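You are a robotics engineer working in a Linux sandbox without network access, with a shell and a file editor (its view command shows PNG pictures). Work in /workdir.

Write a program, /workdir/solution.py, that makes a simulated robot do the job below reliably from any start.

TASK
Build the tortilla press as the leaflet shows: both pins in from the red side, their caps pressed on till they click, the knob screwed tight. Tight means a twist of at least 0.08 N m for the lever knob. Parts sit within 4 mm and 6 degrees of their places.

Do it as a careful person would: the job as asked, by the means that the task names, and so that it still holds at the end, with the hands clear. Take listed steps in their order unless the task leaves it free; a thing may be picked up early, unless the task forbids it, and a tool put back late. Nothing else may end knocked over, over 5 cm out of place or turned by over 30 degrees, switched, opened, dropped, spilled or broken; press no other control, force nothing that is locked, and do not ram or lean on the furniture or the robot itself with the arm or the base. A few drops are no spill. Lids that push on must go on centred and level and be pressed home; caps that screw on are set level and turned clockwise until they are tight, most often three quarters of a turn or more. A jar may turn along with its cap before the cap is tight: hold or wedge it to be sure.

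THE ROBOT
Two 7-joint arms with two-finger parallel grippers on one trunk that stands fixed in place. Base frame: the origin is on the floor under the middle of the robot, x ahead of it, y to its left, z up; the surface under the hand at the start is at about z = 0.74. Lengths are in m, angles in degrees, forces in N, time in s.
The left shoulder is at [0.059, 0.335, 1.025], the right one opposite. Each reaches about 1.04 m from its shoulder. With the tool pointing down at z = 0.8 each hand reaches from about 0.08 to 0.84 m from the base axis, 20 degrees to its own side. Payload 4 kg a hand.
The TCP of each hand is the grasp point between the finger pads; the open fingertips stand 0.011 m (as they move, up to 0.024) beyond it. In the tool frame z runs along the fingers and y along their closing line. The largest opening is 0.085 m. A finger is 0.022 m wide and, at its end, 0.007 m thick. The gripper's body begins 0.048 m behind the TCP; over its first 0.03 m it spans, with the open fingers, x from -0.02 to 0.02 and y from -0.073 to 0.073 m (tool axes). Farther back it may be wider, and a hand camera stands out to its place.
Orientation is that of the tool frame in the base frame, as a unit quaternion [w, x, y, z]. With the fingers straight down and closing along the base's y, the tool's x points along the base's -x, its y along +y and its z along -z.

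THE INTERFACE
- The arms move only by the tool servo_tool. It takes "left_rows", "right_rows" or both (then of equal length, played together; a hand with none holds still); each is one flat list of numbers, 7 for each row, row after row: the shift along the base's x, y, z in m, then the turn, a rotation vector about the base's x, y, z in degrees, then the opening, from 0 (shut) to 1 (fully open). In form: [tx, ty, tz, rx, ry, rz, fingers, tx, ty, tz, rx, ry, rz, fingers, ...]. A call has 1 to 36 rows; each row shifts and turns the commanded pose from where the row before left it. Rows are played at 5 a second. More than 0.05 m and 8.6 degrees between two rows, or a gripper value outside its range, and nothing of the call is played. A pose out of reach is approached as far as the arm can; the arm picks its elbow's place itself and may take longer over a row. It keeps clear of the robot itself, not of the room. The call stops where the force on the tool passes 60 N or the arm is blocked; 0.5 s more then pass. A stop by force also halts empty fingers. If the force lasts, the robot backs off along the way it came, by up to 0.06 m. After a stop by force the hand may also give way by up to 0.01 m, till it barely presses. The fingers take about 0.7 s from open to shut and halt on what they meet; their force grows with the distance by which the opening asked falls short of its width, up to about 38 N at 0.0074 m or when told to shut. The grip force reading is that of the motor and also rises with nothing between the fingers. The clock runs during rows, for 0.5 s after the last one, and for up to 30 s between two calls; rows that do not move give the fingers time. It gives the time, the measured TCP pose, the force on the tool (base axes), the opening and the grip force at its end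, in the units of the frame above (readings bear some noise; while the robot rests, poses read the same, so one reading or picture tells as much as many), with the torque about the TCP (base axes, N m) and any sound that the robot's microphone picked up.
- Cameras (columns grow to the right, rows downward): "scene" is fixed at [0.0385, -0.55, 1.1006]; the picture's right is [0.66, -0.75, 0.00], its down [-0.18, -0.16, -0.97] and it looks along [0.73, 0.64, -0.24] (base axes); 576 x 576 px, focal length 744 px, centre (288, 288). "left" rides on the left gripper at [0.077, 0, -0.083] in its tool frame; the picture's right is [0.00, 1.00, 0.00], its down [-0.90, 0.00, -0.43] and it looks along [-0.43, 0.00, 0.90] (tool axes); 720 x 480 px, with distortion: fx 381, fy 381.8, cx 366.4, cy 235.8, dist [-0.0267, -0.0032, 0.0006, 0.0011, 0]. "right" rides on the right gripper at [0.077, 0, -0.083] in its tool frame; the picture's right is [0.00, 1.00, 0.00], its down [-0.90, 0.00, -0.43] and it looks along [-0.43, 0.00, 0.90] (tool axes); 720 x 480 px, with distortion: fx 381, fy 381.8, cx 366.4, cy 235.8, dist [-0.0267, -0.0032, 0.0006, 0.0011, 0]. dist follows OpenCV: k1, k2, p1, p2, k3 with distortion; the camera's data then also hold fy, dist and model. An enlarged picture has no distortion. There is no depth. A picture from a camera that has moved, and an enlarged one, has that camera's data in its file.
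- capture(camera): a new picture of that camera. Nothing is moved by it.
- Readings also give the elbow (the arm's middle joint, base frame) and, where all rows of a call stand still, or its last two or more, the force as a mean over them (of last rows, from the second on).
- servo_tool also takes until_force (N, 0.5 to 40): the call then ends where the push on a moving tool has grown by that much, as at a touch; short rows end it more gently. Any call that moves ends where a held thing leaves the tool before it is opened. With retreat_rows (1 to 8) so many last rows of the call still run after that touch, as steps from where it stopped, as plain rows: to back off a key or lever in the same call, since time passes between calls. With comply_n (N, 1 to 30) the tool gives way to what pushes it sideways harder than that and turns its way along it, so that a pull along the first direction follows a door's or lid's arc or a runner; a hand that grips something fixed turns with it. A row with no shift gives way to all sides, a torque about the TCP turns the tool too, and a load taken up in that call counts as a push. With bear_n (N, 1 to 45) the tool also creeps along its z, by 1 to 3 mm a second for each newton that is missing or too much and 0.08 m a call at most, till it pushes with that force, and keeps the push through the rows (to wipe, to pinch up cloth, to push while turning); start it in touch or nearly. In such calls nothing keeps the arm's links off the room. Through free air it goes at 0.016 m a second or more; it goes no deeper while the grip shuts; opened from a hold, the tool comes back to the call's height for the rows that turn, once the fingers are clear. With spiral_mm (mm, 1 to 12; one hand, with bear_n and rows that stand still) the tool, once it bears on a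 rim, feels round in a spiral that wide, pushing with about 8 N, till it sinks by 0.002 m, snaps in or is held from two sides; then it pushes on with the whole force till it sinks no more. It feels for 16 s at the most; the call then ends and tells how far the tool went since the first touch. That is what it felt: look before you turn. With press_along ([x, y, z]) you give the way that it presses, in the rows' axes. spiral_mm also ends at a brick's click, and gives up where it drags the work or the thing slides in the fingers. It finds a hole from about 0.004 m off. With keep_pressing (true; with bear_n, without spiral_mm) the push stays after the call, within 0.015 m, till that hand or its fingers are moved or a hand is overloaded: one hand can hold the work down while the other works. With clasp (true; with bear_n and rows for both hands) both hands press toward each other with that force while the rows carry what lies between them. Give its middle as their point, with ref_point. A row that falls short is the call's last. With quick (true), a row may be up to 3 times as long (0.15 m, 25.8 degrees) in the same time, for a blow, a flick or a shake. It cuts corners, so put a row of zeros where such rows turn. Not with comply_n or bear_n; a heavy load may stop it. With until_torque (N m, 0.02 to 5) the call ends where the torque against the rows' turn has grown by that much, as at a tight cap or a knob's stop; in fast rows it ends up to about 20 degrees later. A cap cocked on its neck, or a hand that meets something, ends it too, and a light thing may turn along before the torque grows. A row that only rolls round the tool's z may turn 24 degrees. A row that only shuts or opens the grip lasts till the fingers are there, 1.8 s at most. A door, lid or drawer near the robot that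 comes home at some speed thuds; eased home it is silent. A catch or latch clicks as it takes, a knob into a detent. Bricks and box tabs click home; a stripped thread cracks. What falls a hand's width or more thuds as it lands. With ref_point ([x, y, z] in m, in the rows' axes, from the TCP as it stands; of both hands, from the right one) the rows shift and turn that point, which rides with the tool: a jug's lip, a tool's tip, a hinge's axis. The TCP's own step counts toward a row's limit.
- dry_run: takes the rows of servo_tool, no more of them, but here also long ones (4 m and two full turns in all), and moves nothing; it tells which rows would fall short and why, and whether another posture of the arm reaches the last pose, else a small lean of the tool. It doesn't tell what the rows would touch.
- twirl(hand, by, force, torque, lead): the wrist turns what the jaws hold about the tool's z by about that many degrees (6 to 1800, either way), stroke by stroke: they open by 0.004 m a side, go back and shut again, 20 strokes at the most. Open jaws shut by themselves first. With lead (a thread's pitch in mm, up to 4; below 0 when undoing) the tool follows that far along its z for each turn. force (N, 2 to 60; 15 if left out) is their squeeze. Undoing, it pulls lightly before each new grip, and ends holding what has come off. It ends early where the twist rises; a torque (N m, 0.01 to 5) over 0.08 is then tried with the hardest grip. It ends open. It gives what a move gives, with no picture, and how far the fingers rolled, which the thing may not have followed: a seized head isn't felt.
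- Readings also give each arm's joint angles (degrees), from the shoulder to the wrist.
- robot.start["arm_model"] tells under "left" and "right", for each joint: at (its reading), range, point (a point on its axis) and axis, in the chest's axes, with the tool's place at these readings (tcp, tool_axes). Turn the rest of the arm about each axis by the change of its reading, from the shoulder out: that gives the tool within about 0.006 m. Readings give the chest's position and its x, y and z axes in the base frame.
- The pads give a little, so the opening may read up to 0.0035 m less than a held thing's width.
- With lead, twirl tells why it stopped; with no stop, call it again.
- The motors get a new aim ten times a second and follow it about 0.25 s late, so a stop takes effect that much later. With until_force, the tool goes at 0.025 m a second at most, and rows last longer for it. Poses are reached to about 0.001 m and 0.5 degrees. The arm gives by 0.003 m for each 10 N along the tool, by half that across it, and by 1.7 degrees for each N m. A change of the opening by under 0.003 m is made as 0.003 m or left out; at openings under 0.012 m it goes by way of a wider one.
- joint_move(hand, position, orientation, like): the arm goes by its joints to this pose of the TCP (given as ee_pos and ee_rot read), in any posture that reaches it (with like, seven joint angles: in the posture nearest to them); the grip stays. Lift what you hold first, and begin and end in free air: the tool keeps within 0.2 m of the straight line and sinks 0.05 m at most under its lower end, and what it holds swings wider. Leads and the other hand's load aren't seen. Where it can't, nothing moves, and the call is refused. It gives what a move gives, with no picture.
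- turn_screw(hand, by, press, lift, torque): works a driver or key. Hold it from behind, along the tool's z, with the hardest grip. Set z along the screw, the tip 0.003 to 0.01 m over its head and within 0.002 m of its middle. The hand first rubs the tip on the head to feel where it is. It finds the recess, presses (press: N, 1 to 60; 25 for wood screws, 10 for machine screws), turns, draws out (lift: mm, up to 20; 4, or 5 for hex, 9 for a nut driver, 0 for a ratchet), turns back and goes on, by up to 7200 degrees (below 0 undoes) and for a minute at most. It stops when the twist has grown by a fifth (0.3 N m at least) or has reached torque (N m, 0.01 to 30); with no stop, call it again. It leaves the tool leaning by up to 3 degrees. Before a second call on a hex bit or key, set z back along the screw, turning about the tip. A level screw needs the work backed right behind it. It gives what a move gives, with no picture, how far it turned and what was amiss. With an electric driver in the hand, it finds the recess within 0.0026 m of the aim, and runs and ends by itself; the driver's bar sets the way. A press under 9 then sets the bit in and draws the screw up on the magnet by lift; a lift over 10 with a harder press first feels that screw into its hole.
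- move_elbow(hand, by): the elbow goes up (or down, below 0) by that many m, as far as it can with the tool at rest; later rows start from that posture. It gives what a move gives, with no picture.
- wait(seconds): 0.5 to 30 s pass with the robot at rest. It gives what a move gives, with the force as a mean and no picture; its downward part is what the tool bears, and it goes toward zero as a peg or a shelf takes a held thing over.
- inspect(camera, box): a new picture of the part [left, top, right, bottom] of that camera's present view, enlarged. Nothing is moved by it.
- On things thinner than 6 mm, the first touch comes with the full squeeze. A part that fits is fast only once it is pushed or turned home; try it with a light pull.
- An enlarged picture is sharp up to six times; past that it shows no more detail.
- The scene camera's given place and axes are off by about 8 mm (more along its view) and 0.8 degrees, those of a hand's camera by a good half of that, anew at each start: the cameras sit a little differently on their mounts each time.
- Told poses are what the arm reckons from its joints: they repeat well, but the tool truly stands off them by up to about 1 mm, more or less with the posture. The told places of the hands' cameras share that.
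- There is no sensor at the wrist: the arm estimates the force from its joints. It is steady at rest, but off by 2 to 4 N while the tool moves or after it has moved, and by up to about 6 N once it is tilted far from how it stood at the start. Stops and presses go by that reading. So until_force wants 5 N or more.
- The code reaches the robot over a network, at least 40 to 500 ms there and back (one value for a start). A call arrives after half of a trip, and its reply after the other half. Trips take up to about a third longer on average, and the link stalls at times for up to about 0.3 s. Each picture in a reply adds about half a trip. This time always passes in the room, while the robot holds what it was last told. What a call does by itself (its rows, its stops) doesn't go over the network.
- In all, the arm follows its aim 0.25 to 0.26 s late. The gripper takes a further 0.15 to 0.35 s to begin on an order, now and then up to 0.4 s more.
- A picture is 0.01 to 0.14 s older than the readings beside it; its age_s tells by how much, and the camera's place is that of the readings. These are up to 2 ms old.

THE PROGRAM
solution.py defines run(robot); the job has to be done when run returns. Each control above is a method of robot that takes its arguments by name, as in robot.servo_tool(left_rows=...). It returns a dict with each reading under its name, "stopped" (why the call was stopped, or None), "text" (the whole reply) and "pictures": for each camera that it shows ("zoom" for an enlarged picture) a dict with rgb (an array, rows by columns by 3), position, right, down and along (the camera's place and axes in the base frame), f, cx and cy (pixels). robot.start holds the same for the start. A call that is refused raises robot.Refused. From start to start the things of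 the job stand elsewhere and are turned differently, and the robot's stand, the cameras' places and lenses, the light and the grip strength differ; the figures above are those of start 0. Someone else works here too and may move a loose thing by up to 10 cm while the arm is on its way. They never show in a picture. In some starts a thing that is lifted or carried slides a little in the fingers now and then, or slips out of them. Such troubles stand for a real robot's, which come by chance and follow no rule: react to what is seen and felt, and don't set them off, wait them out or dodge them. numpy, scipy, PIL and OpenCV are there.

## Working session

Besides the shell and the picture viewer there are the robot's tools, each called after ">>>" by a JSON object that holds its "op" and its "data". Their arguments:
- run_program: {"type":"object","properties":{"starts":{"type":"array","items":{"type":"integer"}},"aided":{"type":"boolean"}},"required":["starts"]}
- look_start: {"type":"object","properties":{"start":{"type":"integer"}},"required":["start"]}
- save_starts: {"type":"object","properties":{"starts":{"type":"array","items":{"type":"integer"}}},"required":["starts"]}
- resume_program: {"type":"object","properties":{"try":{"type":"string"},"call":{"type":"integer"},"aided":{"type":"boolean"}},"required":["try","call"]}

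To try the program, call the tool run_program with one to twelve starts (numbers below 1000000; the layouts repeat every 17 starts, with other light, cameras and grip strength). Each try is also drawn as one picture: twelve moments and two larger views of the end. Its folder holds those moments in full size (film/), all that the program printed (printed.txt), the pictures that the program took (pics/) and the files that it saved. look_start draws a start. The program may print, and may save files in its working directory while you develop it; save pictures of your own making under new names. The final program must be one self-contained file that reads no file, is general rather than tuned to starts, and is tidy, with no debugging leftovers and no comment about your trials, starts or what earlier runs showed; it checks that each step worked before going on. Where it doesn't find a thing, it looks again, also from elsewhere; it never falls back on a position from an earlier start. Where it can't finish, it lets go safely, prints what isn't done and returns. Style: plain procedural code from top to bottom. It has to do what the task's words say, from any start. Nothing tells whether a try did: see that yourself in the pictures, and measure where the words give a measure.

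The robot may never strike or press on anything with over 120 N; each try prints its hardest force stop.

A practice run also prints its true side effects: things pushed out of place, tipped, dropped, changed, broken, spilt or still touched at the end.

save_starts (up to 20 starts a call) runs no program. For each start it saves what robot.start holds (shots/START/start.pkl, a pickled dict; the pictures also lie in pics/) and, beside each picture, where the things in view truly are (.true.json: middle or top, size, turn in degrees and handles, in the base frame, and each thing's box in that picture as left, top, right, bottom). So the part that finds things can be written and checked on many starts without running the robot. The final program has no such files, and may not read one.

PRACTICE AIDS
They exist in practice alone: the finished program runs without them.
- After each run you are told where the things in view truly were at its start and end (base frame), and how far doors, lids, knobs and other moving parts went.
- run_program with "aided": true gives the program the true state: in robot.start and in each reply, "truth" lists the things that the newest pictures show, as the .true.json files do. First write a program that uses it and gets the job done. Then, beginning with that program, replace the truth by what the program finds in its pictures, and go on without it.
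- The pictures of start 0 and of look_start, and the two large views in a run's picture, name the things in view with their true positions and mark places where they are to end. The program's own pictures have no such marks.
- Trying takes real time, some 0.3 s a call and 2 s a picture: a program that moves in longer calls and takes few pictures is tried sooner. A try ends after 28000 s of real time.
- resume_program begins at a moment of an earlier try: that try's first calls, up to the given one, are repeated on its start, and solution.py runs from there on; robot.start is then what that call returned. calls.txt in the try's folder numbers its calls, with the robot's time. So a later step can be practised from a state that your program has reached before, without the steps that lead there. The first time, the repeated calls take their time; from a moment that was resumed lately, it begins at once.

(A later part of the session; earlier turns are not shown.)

```bash
cd /workdir && ls && cat build.sh && wc -l src/*.py
```

```text
__pycache__
a.txt
b.txt
bp.py
bp2.py
build.sh
dev.py
devlib.py
drops.py
e1.py
e2.py
e24.py
e3.py
ed.py
ev.sh
final_038.py
geo.pkl
geo_fit.py
last.sh
lib0.py
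lib1.py
mont.py
pics
rs.py
runs
shots
show.py
slipstat.py
solution.py
src
src_019
src_020
src_023
src_024
src_025
src_025b
src_029
src_030
src_033
src_037
src_038
start0
t1.py
t2.py
t_75.py
t_c.py
t_c2.py
t_cal.py
t_cal2.py
t_cal3.py
t_cal4.py
t_cal5.py
t_cr.py
t_e.py
t_g.py
t_g2.py
t_h.py
t_h2.py
t_j.py
t_jo.py
t_kp.py
t_l.py
t_l2.py
t_l3.py
t_leaf.py
t_p.py
t_p2.py
t_p3.py
t_p4.py
t_res.py
t_s.py
t_s2.py
t_sl.py
t_survey.py
t_t.py
t_trk.py
t_w.py
tab.py
v.py
cd /workdir; cat src/[0-9]_*.py > solution.py; for f in "$@"; do cat $f >> solution.py; done; python -m py_compile solution.py
  396 src/1_model.py
  368 src/2_vision.py
  242 src/3_motion.py
  259 src/4_finding.py
  159 src/5_planning.py
  387 src/6_steps.py
 1811 total
```

```bash
cd /workdir && cat src/1_model.py src/2_vision.py
```

```text
"""Build the tortilla press as its leaflet shows.

Lengths are in mm and angles in degrees; a pose is a 4 x 4 matrix.  The hand cameras find every
part by matching its edges and paint.  While one hand sets a part the other watches, so that the
part's seat in the fingers is measured against the press before it goes in.
"""
from contextlib import suppress
from functools import lru_cache, reduce
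from itertools import product

import cv2
import numpy as np
from scipy.spatial import ConvexHull
from scipy.spatial.transform import Rotation


class Trouble(Exception):
    """A step did not go as planned."""


class Moved(Trouble):
    """A part is no longer where it was."""


# ---------------------------------------------------------------- poses

def shift(x=0.0, y=0.0, z=0.0):
    pose = np.eye(4)
    pose[:3, 3] = x, y, z
    return pose


def turn(x=0.0, y=0.0, z=0.0):
    pose = np.eye(4)
    pose[:3, :3] = Rotation.from_rotvec([x, y, z], degrees=True).as_matrix()
    return pose


def turn_of(pose):
    return Rotation.from_matrix(pose[:3, :3]).as_rotvec(degrees=True)


def placed(pose, position):
    pose = pose.copy()
    pose[:3, 3] = position
    return pose


def apply(pose, points):
    return np.asarray(points, float) @ pose[:3, :3].T + pose[:3, 3]


def difference(start, goal):
    return np.r_[goal[:3, 3] - start[:3, 3], turn_of(goal @ inv(start))]


def stepped(pose, step):
    return placed(turn(*step[3:]) @ pose, pose[:3, 3] + step[:3])


def heading(pose):
    return np.degrees(np.arctan2(pose[1, 0], pose[0, 0]))


AHEAD, UP = np.array([1.0, 0.0, 0.0]), np.array([0.0, 0.0, 1.0])
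inv = np.linalg.inv
norm = np.linalg.norm


# ---------------------------------------------------------------- shapes of the kit and the hand

def line(a, b):
    """Samples along an edge: rows of point and direction."""
    a, b = np.array(a, float), np.array(b, float)
    count = int(np.clip(norm(b - a) / 3, 4, 24))
    along = (np.arange(count)[:, None] + 0.7) / (count + 0.4)
    return np.c_[a + along * (b - a), np.tile((b - a) / norm(b - a), (count, 1))]


def oblong(x, y, z, half_x, half_y):
    corners = [(x + i * half_x, y + j * half_y, z) for i, j in ((-1, -1), (1, -1), (1, 1), (-1, 1))]
    return np.vstack([line(corners[i - 1], corners[i]) for i in range(4)])


def ring(centre, radius, axis=2, count=20):
    angle = np.linspace(0, 2 * np.pi, count, endpoint=False)[:, None]
    u, v = np.eye(3)[(axis + 1) % 3], np.eye(3)[(axis + 2) % 3]
    return np.c_[centre + radius * (np.cos(angle) * u + np.sin(angle) * v), np.cos(angle) * v - np.sin(angle) * u]


def block(xs, ys, zs):
    """The corners of a box."""
    return np.array([(x, y, z) for x in xs for y in ys for z in zs], float)


def block_edges(corners):
    """The edges of a box, drawn in a little for their rounding."""
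    corners = corners - 0.15 * np.sign(corners - corners.mean(0))
    return np.vstack([line(corners[i], corners[i | bit]) for i in range(8) for bit in (1, 2, 4) if not i & bit])


def lathe(profile):
    """The corners of a convex turned piece; the profile lists heights with their radii."""
    return np.vstack([ring((0, 0, z), radius, count=16)[:, :3] for z, radius in profile])


def shape(solids, edges, paint=(), profiles=()):
    """Convex solids for hiding and touching, edges and turned outlines for matching, spots of paint."""
    solids = list(solids) + [lathe(profile) for profile in profiles]
    return {
        'corners': solids,
        'planes': [np.unique(ConvexHull(corners).equations.round(5), axis=0) for corners in solids],
        'edges': np.vstack(edges) if edges else np.zeros((0, 6)),
        'profiles': profiles,
        'spots': np.vstack([points[:, :3] for _, points in paint]) if paint else np.zeros((0, 3)),
        'colours': np.array([colour for colour, points in paint for _ in points], int),
    }


RED, TEAL, YELLOW, DARK = range(4)
BORE = 4.45


def bore(x, y, z):
    """The two mouths of a hole that runs along x through a part 2 x thick: edges and dark spots."""
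    return ([ring((side, y, z), BORE, 0) for side in (-x, x)],
            [(DARK, ring((side, y, z), 1.5, 0, 4)) for side in (-x, x)])


def base_shape():
    """The origin is the middle of the top face; the red side faces -x."""
    body = block((-80, 80), (-125, 125), (-26, 0))
    mortises = [(x, y, half) for x in (-21, 21) for y, half in ((98, 9.25), (-98, 12.25))]
    edges = [line((x, -123, 0), (x, 123, 0)) for x in (-79, -71, 79.85)]
    edges += [line((-70, y, 0), (80, y, 0)) for y in (-124.85, 124.85)]
    edges += [oblong(x, y, 0, 6.15, half) for x, y, half in mortises]
    paint = [(RED, line((-75, -120, 0), (-75, 120, 0)))]
    paint += [(DARK, ring((x, y, 0), 3, count=4)) for x, y, _ in mortises]
    return shape([body], edges, paint)


def post_shape(height, hole, tenon):
    """The origin is the middle of the shoulder, with the tenon below it."""
    body = block((-9, 9), (-16, 16), (0, height))
    peg = np.vstack([block((-6, 6), (-tenon, tenon), (-13.7, 0)),
                     block((-4.5, 4.5), (1.5 - tenon, tenon - 1.5), (-16,))])
    rims, spots = bore(9, 0, hole)
    flanks = [line((x, y, -13.7), (x, y, 0)) for x in (-5.9, 5.9) for y in (0.1 - tenon, tenon - 0.1)]
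    tip = [oblong(0, 0, -13.7, 5.9, tenon - 0.1), oblong(0, 0, -15.9, 4.5, tenon - 1.5)]
    return shape([body, peg], [block_edges(body)] + flanks + tip + rims, spots)


def plate_shape():
    """The origin is the middle of the slab's underside; the rib's hole is towards +y."""
    slab = block((-70, 70), (-75, 75), (0, 20))
    rib = block((-11, 11), (-65.5, 107.7), (20, 48))
    rims, spots = bore(11, 92.8, 34)
    flowers = [(RED if y == 0 else TEAL, ring((x, y, 20), 12 if y == 0 else 8, count=8))
               for x in (-41.3, 41.3) for y in (-41.7, 0, 41.7)]
    return shape([slab, rib], [block_edges(slab), block_edges(rib)] + rims, spots + flowers)


def lever_shape():
    """The origin is the middle of the underside; the hole is towards -y and the stud towards +y."""
    bar = block((-11, 11), (-130.4, 130.4), (0, 24))
    rims, spots = bore(11, -114.8, 12)
    stud = lathe([(24, 3), (36, 3)]) + (0, STUD, 0)
    return shape([bar, stud], [block_edges(bar), ring((0, STUD, 35.3), 2.7, count=10)] + rims, spots)


def pin_shape():
    """The origin is under the head; z runs to the tip."""
    paint = [(RED, ring((0, 0, z), 10, count=12)) for z in (-10, -4)] + [(RED, ring((0, 0, -14), 5, count=6))]
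    edges = [ring((0, 0, -13.6), 9.5), ring((0, 0, -0.3), 9.7), ring((0, 0, 75), 1.7, count=8)]
    return shape([], edges, paint, [[(-14, 8.6), (-12.6, 10), (-1, 10), (0, 9)], [(0, 3.7), (70, 3.7), (75, 1.8)]])


def cap_shape():
    """The origin is the middle of the mouth; z runs to the closed end."""
    paint = [(TEAL, ring((0, 0, z), radius, count=10)) for z, radius in ((0, 7.5), (4, 10), (13, 10), (18, 4))]
    edges = [ring((0, 0, 0), 9.3), ring((0, 0, 0), 4.6, count=12), ring((0, 0, 16), 9.95), ring((0, 0, 18), 8)]
    return shape([], edges, paint, [[(0, 9.3), (0.8, 10), (16, 10), (18, 8)]])


def knob_shape():
    """The origin is the middle of the foot."""
    head = [(10, 8.9), (15.6, 14.2), (20.7, 15.8), (27.7, 15.8), (33, 12.2), (35.8, 5.3), (36, 0.5)]
    paint = [(YELLOW, ring((0, 0, z), radius, count=10)) for z, radius in ((4, 10.2), (24, 15.8), (31, 13.6), (35, 7))]
    return shape([], [ring((0, 0, 0), 10.2)], paint, [[(0, 10.2), (5.8, 10.2), (10, 8.9)], head])


def holder_shape():
    """The origin is the middle of the underside."""
    tray = block((-122, 122), (-80, 80), (0, 4))
    stand = block((27.5, 117.5), (-55, 75), (4, 18))
    cradles = [block((x, x + 5), (y - 8, y + 8), (4, 23)) for x in (-97, -49) for y in (59, 4)]
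    cradles += [block((x - 2, x + 20), (-72, -50), (4, 13)) for x in (-104.8, -39.5)]
    return shape([tray, stand] + cradles, [oblong(0, 0, 4, 122, 80), block_edges(stand)])


def board_shape():
    """The board under the kit, on its table; the origin lies under the base's middle."""
    return shape([block((-162, 100), (-360, 360), (-40, 0)), block((-400, 400), (-700, 700), (-60, -8))], [])


def leaflet_shape():
    """The room in which the leaflet leans back from its foot."""
    return shape([np.vstack([block((0, 135), (-400, 400), (-8,)), block((125, 135), (-400, 400), (260,))])], [])


def fingertip(width):
    """How far the fingertips stand beyond the TCP at this opening."""
    return min(24.0, np.sqrt(57.15 ** 2 - (width / 2 - 5.1) ** 2) - 32)


@lru_cache(maxsize=None)
def hand_shape(width):
    """The hand in its tool frame; the camera is the last solid."""
    tip, inner = fingertip(width), width / 2
    solids = []
    for side in (-1, 1):
        mirror = np.array([1, side, 1])
        solids.append(block((-11, 11), (inner, inner + 7.5), (tip - 38, tip)) * mirror)
        solids.append(np.vstack([block((-11, 11), (inner + 5, inner + 12), (tip - 18,)),
                                 block((-14, 14), (inner + 3, inner + 21), (tip - 40,)),
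                                 block((-14, 14), (inner + 4, inner + 32), (tip - 62,))]) * mirror)
        solids.append(np.vstack([block((-19, 19), (inner + 2, inner + 30), (tip - 50,)),
                                 block((-19, 19), (5, max(66, inner + 31)), (-88,))]) * mirror)
    solids.append(np.vstack([block((-22, 22), (-30, 30), (-55,)), lathe([(-85, 42), (-140, 44)])]))
    solids.append(lathe([(-140, 48), (-330, 48)]))
    solids.append(block((-72, -30), (-18, 18), (-130, -80)))
    solids.append(block((40, 100), (-20, 20), (-125, -76)))
    return shape(solids, [])


BOARD = 748     # the height of the board's top
STUD = 114.5    # from the lever's middle to its stud
SHAPES = {
    'board': board_shape(), 'leaflet': leaflet_shape(), 'base': base_shape(), 'holder': holder_shape(),
    'short post': post_shape(47, 34, 9), 'tall post': post_shape(76, 60, 12),
    'plate': plate_shape(), 'lever': lever_shape(), 'pin': pin_shape(), 'cap': cap_shape(), 'knob': knob_shape(),
}
ALONG_X = turn(y=90)

# The seats of the holder, and the places of the parts on the base (the knob's is on the lever).
SEATS = {
    'short post 1': shift(100, 50, 22), 'short post 2': shift(45, 50, 22),
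    'tall post 1': shift(100, -30, 22), 'tall post 2': shift(45, -30, 22),
    'pin 1': shift(-100, 59, 22) @ ALONG_X, 'pin 2': shift(-100, 4, 22) @ ALONG_X,
    'cap 1': shift(-104.8, -61, 20) @ ALONG_X, 'cap 2': shift(-39.5, -61, 20) @ ALONG_X,
}
PLACES = {
    'short post 1': shift(21, 98, 0), 'short post 2': shift(-21, 98, 0),
    'tall post 1': shift(21, -98, 0), 'tall post 2': shift(-21, -98, 0),
    'plate': shift(0, 5.2, 0), 'lever': shift(0, 16.8, 48), 'knob': shift(0, STUD, 24),
    'pin 1': shift(-30, 98, 34) @ ALONG_X, 'pin 2': shift(-30, -98, 60) @ ALONG_X,
    'cap 1': shift(31, 98, 34) @ ALONG_X, 'cap 2': shift(31, -98, 60) @ ALONG_X,
}

# How much a part may shift and turn in its seat or place, in its own axes.
PLAY = {
    'short post': [0.25, 0.25, 0.15, 0.6, 0.6, 0.8], 'tall post': [0.25, 0.25, 0.15, 0.6, 0.6, 0.8],
    'plate': [1, 1.5, 0.15, 0.1, 0.1, 1], 'lever': [1, 1.5, 0.3, 0.2, 0.3, 1], 'knob': [0.3, 0.3, 1, 0.5, 0.5, 1],
    'pin': [0.5, 0.5, 1.5, 0.5, 0.5, 1], 'cap': [0.5, 0.5, 1.5, 0.5, 0.5, 1],
}

# The ways in which a part comes to rest on a flat top.
POST_RESTS = [turn(y=90), turn(x=90), turn()]
RESTS = {
    'short post': POST_RESTS, 'tall post': POST_RESTS, 'plate': [turn()],
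    'lever': [turn(), turn(y=90), turn(y=-90), turn(x=90)],
    'pin': [turn(y=95)], 'cap': [turn(y=90), turn(), turn(x=180)], 'knob': [turn(), turn(y=78)],
}


def kind(name):
    return name.rstrip(' 12')


def carrier_of(name):
    return 'lever' if name == 'knob' else 'base'


def hull_of(name):
    return np.vstack(SHAPES[kind(name)]['corners'])


def centre_of(name):
    """The middle of a part, in its own axes."""
    return (hull_of(name).min(axis=0) + hull_of(name).max(axis=0)) / 2


def centred(name, pose, point):
    """A part turned as in this pose, with its middle at a point."""
    return shift(*point - apply(pose, centre_of(name))) @ pose


def spins(name):
    """The turns about its own z that leave a part looking the same."""
    step = 12 if SHAPES[kind(name)]['profiles'] else 180 if 'post' in name else 360
    return [turn(z=angle) for angle in range(0, 360, step)]


# ---------------------------------------------------------------- what is known of the scene

HANDS = ('left', 'right')
parts = {}       # name -> (what it rides on: None, a hand or another part; its pose on that)
readings = {}    # the robot's newest readings
openings = {}    # hand -> the opening last asked of it
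aims = {}        # hand -> the pose last asked of it
cameras = {}     # hand -> its camera's lens and told place on the tool
mounts = {}      # hand -> how its camera truly sits, against that told place
arms = {}        # hand -> the pivot, the axis and the reading of its first six joints at the start
zeros = {}       # hand -> by how much those joints truly stand off their readings
fastened = []    # the parts that have been felt or heard to go home
mounted = []     # and those that have then been seen in their places
barred = []      # hands with tool poses that have not served for the part in question


def told(hand):
    """The tool's pose as the arm reckons it."""
    w, x, y, z = readings[hand + '_ee_rot']
    pose = shift(*np.array(readings[hand + '_ee_pos']) * 1000)
    pose[:3, :3] = Rotation.from_quat([x, y, z, w]).as_matrix()
    return pose


@lru_cache(maxsize=64)
def joints(hand, angles):
    """The pivots and the axes of an arm's first six joints at these readings."""
    pose, found = np.eye(4), []
    for (pivot, axis, start), angle in zip(arms[hand], angles):
        found.append((apply(pose, pivot), pose[:3, :3] @ axis))
        pose = pose @ shift(*pivot) @ turn(*axis * (angle - start)) @ shift(*-pivot)
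    return np.array(found).transpose(1, 0, 2)


def posture(hand):
    return joints(hand, tuple(readings[hand + '_joint angles']))


def bend(posture, angles):
    """How a hand moves when the joints of its arm turn by these small angles."""
    pivots, axes = posture
    return shift(*np.radians(angles) @ np.cross(pivots, axes)) @ turn(*angles @ axes)


def tool(hand):
    return bend(posture(hand), zeros[hand]) @ told(hand)


def width(hand):
    return readings[hand + '_grip_width'] * 1000


def where(name):
    if name is None:
        return np.eye(4)
    if name in HANDS:
        return tool(name)
    parent, pose = parts[name]
    return where(parent) @ pose


def corners_of(name, pose=None, margin=0):
    """The corners of a box round a part."""
    points = apply(where(name) if pose is None else pose, hull_of(name))
    return block(*zip(points.min(axis=0) - margin, points.max(axis=0) + margin))


def middle_of(name):
    return corners_of(name).mean(axis=0)


def put(name, pose, parent=None):
    parts[name] = (parent, inv(where(parent)) @ pose)


def move_to(name, pose):
    put(name, pose, parts[name][0])
< truncated lines 381-486 >
...or profile in form['profiles']])
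    points, spots = apply(pose, edges[:, :3]), apply(pose, form['spots'])
    shows = ~hidden(np.vstack([points, spots]), eye, solids)
    on_edge, on_spot = shows[:len(points)], shows[len(points):]
    return points[on_edge], edges[on_edge, 3:] @ pose[:3, :3].T, spots[on_spot], form['colours'][on_spot]


def normals(shot, points, directions):
    along = project(shot, points + 0.1 * directions)[0] - project(shot, points)[0]
    along /= norm(along, axis=1, keepdims=True) + 1e-12
    return np.c_[-along[:, 1], along[:, 0]]


def edges_near(shot, pixels, across, reach):
    """The three strongest edges within reach of each pixel, across its line: offsets and strengths."""
    steps = np.linspace(-1, 1, 41) * reach[:, None]
    along = np.c_[across[:, 1], -across[:, 0]]
    slope = 0
    for aside in (-2, -1, 0, 1, 2):
        at = (pixels[:, None] + steps[..., None] * across[:, None] + aside * along[:, None]).astype(np.float32)
        for i in (0, 1):
            slope = slope + cv2.remap(shot['slopes'][i], at, None, cv2.INTER_LINEAR) * across[:, i, None, None] / 5
    strength = norm(slope, axis=2) / shot['grain']
    before, middle, after = strength[:, :-2], strength[:, 1:-1], strength[:, 2:]
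    peaks = np.where((middle > before) & (middle >= after) & (middle > 1), middle, 0)
    peaks[peaks < 0.3 * peaks.max(axis=1, keepdims=True)] = 0
    offsets = steps[:, 1:-1] + (after - before) / (2 * (2 * middle - before - after) + 1e-9) * reach[:, None] / 20
    best = np.argsort(-peaks, axis=1)[:, :3]
    return np.take_along_axis(offsets, best, 1), np.take_along_axis(peaks, best, 1)


def agreement(shots, names):
    """The share of these parts' edges that the pictures bear out.

    It counts for less where the first part's paint is missing, or the few edges that fix the place along a long part.
    """
    edge_hits, crosswise, paint_hits = [np.zeros(0)], [np.zeros(0)], [np.zeros(0)]
    for shot in shots:
        solids = screens(shot, {name: where(name) for name in parts})
        for name in names:
            points, directions, spots, colours = samples(shot, name, where(name), solids)
            pixels, depth = project(shot, points)
            seen = inside(shot, pixels)
            if seen.any():
                near, across = 0.7 + 0.45 * shot['lens'][0, 0] / depth[seen], normals(shot, points, directions)[seen]
                offsets, strengths = edges_near(shot, pixels[seen], across, near + 1.5)
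                edge_hits.append(((abs(offsets) < near[:, None]) & (strengths > 0)).any(axis=1))
                crosswise.append((across @ np.linalg.eigh(across.T @ across)[1][:, 0]) ** 2)
            pixels = project(shot, spots)[0]
            seen = inside(shot, pixels) & (colours != DARK) & (name == names[0])
            column, row = pixels[seen].round().astype(int).T
            paint_hits.append(shot['paint'][row, column, colours[seen]])
    edge_hits, crosswise, paint_hits = map(np.concatenate, (edge_hits, crosswise, paint_hits))
    if len(edge_hits) < 12:
        return 0.0
    share = (edge_hits.sum() + 4) / (len(edge_hits) + 8)
    ends = (edge_hits @ crosswise + 1) / (crosswise.sum() + 1)
    paint = (paint_hits.sum() + 1) / (len(paint_hits) + 1)
    return float(share * min(1, 0.4 + 1.3 * ends) * min(1, 3 * paint))


def effect(frame, points, pull):
    """How a small shift and turn of a frame moves riding points along pull."""
    force = pull @ frame[:3, :3]
    return np.c_[force, np.radians(np.cross(apply(inv(frame), points), force))]


def twist(values):
    return shift(*values[:3]) @ turn(*values[3:])


def fit(shots, free, reaches=(2.5, 1.5, 1.0, 0.7), calibrate=False):
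    """Move the free parts until their edges lie on those in the pictures.

    free maps a part to how far it may be off: three shifts and three turns in its own axes.  The
    first picture's camera stands where it is told; the others may be off by the arms' error.
    """
    spreads = {('part', name): spread for name, spread in free.items()}
    for i, shot in enumerate(shots):
        if calibrate:
            spreads['mount', shot['hand']] = [5, 5, 5, 0.6, 0.6, 0.6]
            spreads['zeros', shot['hand']] = [0.12] * 6
        if calibrate or i > 0:
            spreads['shot', i] = np.array([1.2, 1.2, 1.2, 0.2, 0.2, 0.2]) / (3 if calibrate else 1)
    keys = list(spreads)
    stiffness = 1 / np.concatenate([spreads[key] for key in keys]).astype(float) ** 2
    moved = np.concatenate([difference(np.eye(4), shots[which]['jitter']) if what == 'shot' else np.zeros(6)
                            for what, which in keys])
    names = sorted({member for name in free for member in family(name)})
    for reach in reaches:
        rows, offsets, strengths, scales = [], [], [], []
        for i, shot in enumerate(shots):
            solids, eye = screens(shot, {name: where(name) for name in parts}), camera(shot)
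            for name in names:
                points, directions = samples(shot, name, where(name), solids)[:2]
                seen = inside(shot, project(shot, points)[0])
                if not seen.any():
                    continue
                points, across = points[seen], normals(shot, points[seen], directions[seen])
                pixels, depth = project(shot, points)
                per_mm = shot['lens'][0, 0] / depth
                offset, strength = edges_near(shot, pixels, across, reach * per_mm + 1.5)
                slant = -(across * (pixels - shot['lens'][:2, 2])).sum(axis=1) / shot['lens'][0, 0]
                pull = np.c_[across, slant] @ eye[:3, :3].T
                row = np.zeros((len(points), len(moved)))
                for k, (what, which) in enumerate(keys):
                    if what == 'part' and name in family(which):
                        row[:, 6 * k:6 * k + 6] = effect(where(which), points, pull)
                    elif (what, which) in (('shot', i), ('mount', shot['hand'])):
                        row[:, 6 * k:6 * k + 6] = -effect(eye, points, pull)
                    elif (what, which) == ('zeros', shot['hand']):
                        pivots, axes = shot['posture']
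                        row[:, 6 * k:6 * k + 6] = -np.radians(np.cross(points, pull) @ axes.T
                                                              + pull @ np.cross(pivots, axes).T)
                rows.append(row)
                offsets.append(offset / per_mm[:, None])
                strengths.append(strength)
                scales.append(0.15 + 0.4 / per_mm)
        if not rows:
            return
        rows, offsets, strengths, scales = map(np.concatenate, (rows, offsets, strengths, scales))
        step = np.zeros(len(moved))
        for softness in np.linspace(0.7, 0.2, 8) * reach:
            miss = (offsets - (rows @ step)[:, None]) / np.maximum(softness, scales)[:, None]
            weights = np.minimum(strengths / 3, 1) / (1 + miss ** 2) ** 2
            choice = weights.argmax(axis=1)[:, None]
            weight = np.take_along_axis(weights, choice, 1)[:, 0] / (2 * scales) ** 2
            wanted = np.take_along_axis(offsets, choice, 1)[:, 0]
            step = np.linalg.solve(rows.T @ (rows * weight[:, None]) + np.diag(stiffness),
                                   rows.T @ (weight * wanted) - stiffness * moved)
        moved += step
        for (what, which), values in zip(keys, step.reshape(-1, 6)):
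            if what == 'part':
                move_to(which, where(which) @ twist(values))
            elif what == 'shot':
                shots[which]['jitter'] = shots[which]['jitter'] @ twist(values)
            elif what == 'mount':
                mounts[which] = mounts[which] @ twist(values)
            else:
                zeros[which] = zeros[which] + values
                for shot in shots:
                    shot['place'] = bend(shot['posture'], values * (shot['hand'] == which)) @ shot['place']


def edge_maps(shot, blur):
    """For eight directions, how strong an edge lies within blur pixels, against the clutter round it."""
    if blur not in shot['maps']:
        dx, dy = shot['slopes']
        whole = np.sqrt((dx ** 2 + dy ** 2).sum(axis=2))
        maps = []
        for angle in np.arange(8) * np.pi / 8:
            c, s = np.float32([np.cos(angle), np.sin(angle)])
            slope = norm(dx * c + dy * s, axis=2)
            beside = np.maximum(*(np.roll(slope, (round(k * s), round(k * c)), (0, 1)) for k in (-2, 2)))
            edge = np.clip(slope / shot['grain'] - 0.8, 0, 1.5) / 1.5 * (slope > 0.92 * whole) * (slope > 1.1 * beside)
            edge = cv2.GaussianBlur(cv2.dilate(edge, np.ones((blur, blur), np.uint8)), (0, 0), blur / 3)
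            maps.append(edge - 0.5 * cv2.blur(edge, (25, 25)))
        shot['maps'][blur] = np.dstack(maps)
    return shot['maps'][blur]


def open_view(shot):
    """Which pixels the hands leave free."""
    mask = np.zeros(shot['size'][::-1], np.uint8)
    mask[3:-3, 3:-3] = 1
    for pose, form in shot['hands'].values():
        for corners in form['corners']:
            pixels, depth = project(shot, apply(pose, corners))
            if depth.min() > 10:
                cv2.fillConvexPoly(mask, cv2.convexHull(pixels.astype(np.int32)), 0)
    return mask


def sweep(shot, table, mask, points, layers, slides):
    """For each slide of the points, the sum of a table's values under them and how many of them show."""
    matrix = shot['lens'] @ inv(camera(shot))[:3]
    at, by = np.float32(points @ matrix[:, :3].T + matrix[:, 3]), np.float32(slides @ matrix[:, :3].T)
    depth = np.maximum(by[:, 2:] + at[:, 2], 1)
    column, row = (np.clip((by[:, i, None] + at[:, i]) / depth + 0.5, 0, shot['size'][i] - 1).astype(np.int32)
                   for i in (0, 1))
    seen = mask[row, column]
    return (table[row, column, layers] * seen).sum(axis=1), seen.sum(axis=1)


def relief(without):
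    """The height of all that stands on the table, in cells of 2 mm with every rim drawn in a little."""
    heights = np.zeros((700, 700), np.float32)
    for name in parts:
        if name != without and parts[name][0] not in HANDS:
            for corners in SHAPES[kind(name)]['corners']:
                points = apply(where(name), corners)
                cells = cv2.convexHull(((points[:, :2] + (0, 700)) / 2).astype(np.int32))
                heights = np.maximum(heights, cv2.fillConvexPoly(np.zeros_like(heights), cells, points[:, 2].max()))
    return cv2.erode(np.maximum(heights, BOARD - 8), np.ones((5, 5), np.uint8))


def landed(name, pose, slides, heights):
    """The slides of a part, each raised or lowered until the part touches the relief."""
    hull = hull_of(name)
    points = apply(pose, np.vstack([hull, SHAPES[kind(name)]['edges'][::4, :3]]))
    column, row = np.clip((points[:, None, :2] + slides[:, :2] + (0, 700)) / 2, 0, 699).astype(int).T
    return np.c_[slides[:, :2], (heights[row, column] - points[:, 2]).max(axis=1)]


def search(shots, name, poses, reach, step, axes=((1, 0, 0), (0, 1, 0)), keep=6, heights=None):
    """Slide a part from each of these poses along the axes or over a relief; the poses that match best."""
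    ticks = np.arange(-np.ceil(reach / step), np.ceil(reach / step) + 1) * step
    slides = np.stack(np.meshgrid(*[ticks] * len(axes)), -1).reshape(-1, len(axes)) @ np.array(axes, float)
    relative = {member: inv(where(name)) @ where(member) for member in family(name)}
    near = reach < 20
    others = {other: where(other) for other in parts if other not in relative and near}
    masks = [open_view({**shot, 'hands': {}} if near else shot) for shot in shots]
    covers = [screens(shot if near else {**shot, 'hands': {}}, others) for shot in shots]
    found = []
    for pose in poses:
        if heights is not None:
            slides = landed(name, pose, slides, heights)
        members = {member: pose @ offset for member, offset in relative.items()}
        sums, counts = np.zeros((2, len(slides))), np.zeros((2, len(slides)))
        for shot, mask, cover in zip(shots, masks, covers):
            solids = cover + screens({**shot, 'hands': {}}, members)
            pieces = [samples(shot, member, members[member], solids) for member in members]
            points, directions, spots, colours = (np.concatenate(piece) for piece in zip(*pieces))
            across = normals(shot, points, directions)
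            bins = np.round(np.arctan2(across[:, 1], across[:, 0]) / np.pi * 8).astype(int) % 8
            blur = int(np.clip(step * shot['lens'][0, 0] / project(shot, pose[:3, 3])[1] / 2, 1, 5)) * 2 + 1
            clues = (edge_maps(shot, blur), points, bins), (shot['paint'], spots, colours)
            for k, (table, at, layers) in enumerate(clues):
                total, seen = sweep(shot, table, mask, at, layers, slides)
                sums[k] += total
                counts[k] += seen + 0.3 * (len(at) - seen)
        scores = sums[0] / (counts[0] + 10) + 0.5 * sums[1] / (counts[1] + 10)
        found += [(scores[i], shift(*slides[i]) @ pose) for i in np.argsort(-scores)[:12]]
    best = []
    for _, pose in sorted(found, key=lambda entry: -entry[0]):
        if len(best) == keep:
            break
        if all(apart(name, pose, other) > 2.5 * step for other in best):
            best.append(pose)
    return best


def tiled(poses, reach_x, reach_y):
    """Copies of the poses, 120 apart, that a search with a reach of 60 joins up."""
    xs, ys = (np.arange(-round(reach / 120), round(reach / 120) + 1) * 120 for reach in (reach_x, reach_y))
    return [shift(x, y) @ pose for pose in poses for x in xs for y in ys]


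def apart(name, pose, other):
    """How far a part's ends lie apart between two poses, leaving out turns that do not show."""
    corners = hull_of(name)
    if SHAPES[kind(name)]['profiles']:
        corners, turns = np.array([(0, 0, corners[:, 2].min()), (0, 0, corners[:, 2].max())]), [turn()]
    else:
        turns = spins(name)
    return min(norm(apply(pose @ spin, corners) - apply(other, corners), axis=1).max() for spin in turns)


def with_riders(name, spread):
    """A part's leeway together with the play of all that rides on it."""
    return {name: spread, **{rider: PLAY[kind(rider)] for rider in family(name)[1:]}}


def settle(shots, name, poses, spread, favour=0.03):
    """Fit a part from each of these poses and leave it at the best, favouring the first; its agreement."""
    before, results = dict(parts), []
    for pose in poses:
        parts.update(before)
        move_to(name, pose)
        for shot in shots:
            shot['jitter'] = np.eye(4)
        fit(shots, with_riders(name, spread))
        results.append((agreement(shots, family(name)), dict(parts), [shot['jitter'] for shot in shots]))
    score, best, jitters = max(results, key=lambda result: result[0] + favour * (result is results[0]))
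    parts.update(best)
    for shot, jitter in zip(shots, jitters):
        shot['jitter'] = jitter
    return score
```

```bash
cd /workdir && sed -n 378,400p src/1_model.py; sed -n 1,92p src/2_vision.py
```

```text
def move_to(name, pose):
    put(name, pose, parts[name][0])


def resting():
    """The parts of the kit that no hand holds."""
    return [name for name in parts if name != 'board' and parts[name][0] not in HANDS]


def place_of(name):
    return where(carrier_of(name)) @ PLACES[name]


def family(name):
    """A part with all that rides on it."""
    return [name] + [member for child in parts if parts[child][0] == name for member in family(child)]


# ---------------------------------------------------------------- seeing

def prepare(picture, hand):
    """A picture made ready for matching: undistorted, as gradients and paint, with its camera."""
    rgb = np.asarray(picture['rgb'])
    lens = np.array([[picture['f'], 0, picture['cx'] - 0.5],
                     [0, picture.get('fy', picture['f']), picture['cy'] - 0.5], [0, 0, 1]])
    enlarged = picture.get('dist') is None
    if not enlarged:
        maps = cv2.initUndistortRectifyMap(lens, np.array(picture['dist'], float), None, lens,
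                                           rgb.shape[1::-1], cv2.CV_32FC1)
        rgb = cv2.remap(rgb, *maps, cv2.INTER_CUBIC, borderMode=cv2.BORDER_REPLICATE)
    smooth = cv2.GaussianBlur(rgb.astype(np.float32), (0, 0), 1.2 if enlarged else 0.8)
    red, green, blue = cv2.split(np.log(smooth + 0.15 * np.median(smooth) + 3))
    light, warmth, yellowness = (red + green + blue) / 3, red - green, green - blue
    channels = cv2.merge([light, 1.5 * warmth, 0.8 * yellowness])
    surround = cv2.morphologyEx(light, cv2.MORPH_CLOSE, np.ones((61, 61) if enlarged else (35, 35), np.uint8))
    paint = np.dstack([(warmth - 0.5 * yellowness - 0.35) / 0.2, (-0.05 - warmth) / 0.2,
                       (yellowness - abs(warmth) - 0.33) / 0.2, (surround - light - 0.2) / 0.25])
    place = shift(*np.array(picture['position']) * 1000)
    place[:3, :3] = Rotation.from_matrix(np.array([picture[k] for k in ('right', 'down', 'along')]).T).as_matrix()
    dx, dy = (cv2.Sobel(channels, cv2.CV_32F, i, 1 - i, scale=1 / 8) for i in (1, 0))
    return {'hand': hand, 'posture': posture(hand), 'place': bend(posture(hand), zeros[hand]) @ place,
            'lens': lens, 'slopes': (dx, dy), 'paint': np.clip(paint, 0, 1),
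            'size': rgb.shape[1::-1], 'grain': 0.008 + 1.2 * float(np.median(norm(dx[::4, ::4], axis=2))),
            'hands': {h: (tool(h), hand_shape(round(width(h)))) for h in HANDS}, 'jitter': np.eye(4), 'maps': {}}


def camera(shot):
    return shot['place'] @ mounts[shot['hand']] @ shot['jitter']


def project(shot, points):
    """Pixels and depths of points."""
    local = apply(inv(camera(shot)), points)
    depth = np.maximum(local[..., 2], 1e-3)
    return local[..., :2] / depth[..., None] * shot['lens'].diagonal()[:2] + shot['lens'][:2, 2], depth


def inside(shot, pixels, margin=4):
    return np.all((pixels > margin) & (pixels < np.array(shot['size']) - 1 - margin), axis=-1)


def solids_of(pose, form, grow):
    """The planes of a shape's solids in the room, pushed outwards by grow."""
    back = inv(pose)
    return [planes @ back - (0, 0, 0, grow) for planes in form['planes']]


def screens(shot, poses):
    """All that may hide something in this picture: these parts and both hands."""
    solids = [solid for name, pose in poses.items() for solid in solids_of(pose, SHAPES[kind(name)], -0.35)]
    for hand, (pose, form) in shot['hands'].items():
        own = solids_of(pose, form, 0.8)
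        solids += own[:-1] if hand == shot['hand'] else own
    return solids


def hidden(points, eye, solids):
    planes = np.vstack(solids)
    starts = np.cumsum([0] + [len(solid) for solid in solids[:-1]])
    at_point = points @ planes[:, :3].T + planes[:, 3]
    change = planes[:, :3] @ eye + planes[:, 3] - at_point
    crossing = -at_point / np.where(change == 0, 1e-9, change)
    enter = np.maximum.reduceat(np.where(change < 0, crossing, 0), starts, axis=1)
    leave = np.minimum.reduceat(np.where(change >= 0, crossing, 1), starts, axis=1)
    return (np.minimum(leave, 1) > np.maximum(enter, 0)).any(axis=1)


def outline(profile, eye):
    """The outline of a turned piece, seen from a point of its own frame."""
    rows, fronts = [], []
    around = ring((0, 0, 0), 1, count=28)
    distance, bearing = np.hypot(eye[0], eye[1]), np.arctan2(eye[1], eye[0])
    for (z0, r0), (z1, r1) in zip(profile, profile[1:]):
        level = r0 + (r1 - r0) / (z1 - z0) * (eye[2] - z0)
        fronts.append(around[:, :2] @ eye[:2] > level)
        if abs(level) < distance and z1 - z0 > 4:
            for angle in bearing + np.arccos(level / distance) * np.array([-1, 1]):
                c, s = np.cos(angle), np.sin(angle)
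                rows.append(line((r0 * c, r0 * s, z0), (r1 * c, r1 * s, z1)))
    for (z, radius), below, above in zip(profile[1:], fronts, fronts[1:]):
        rows.append(ring((0, 0, z), radius, count=28)[below != above])
    return np.vstack(rows + [np.zeros((0, 6))])


def samples(shot, name, pose, solids):
    """What shows of a part: edge points, their directions, spots of paint and their colours."""
    form, eye = SHAPES[kind(name)], camera(shot)[:3, 3]
    edges = np.vstack([form['edges']] + [outline(profile, apply(inv(pose), eye)) for profile in form['profiles']])
    points, spots = apply(pose, edges[:, :3]), apply(pose, form['spots'])
    shows = ~hidden(np.vstack([points, spots]), eye, solids)
```

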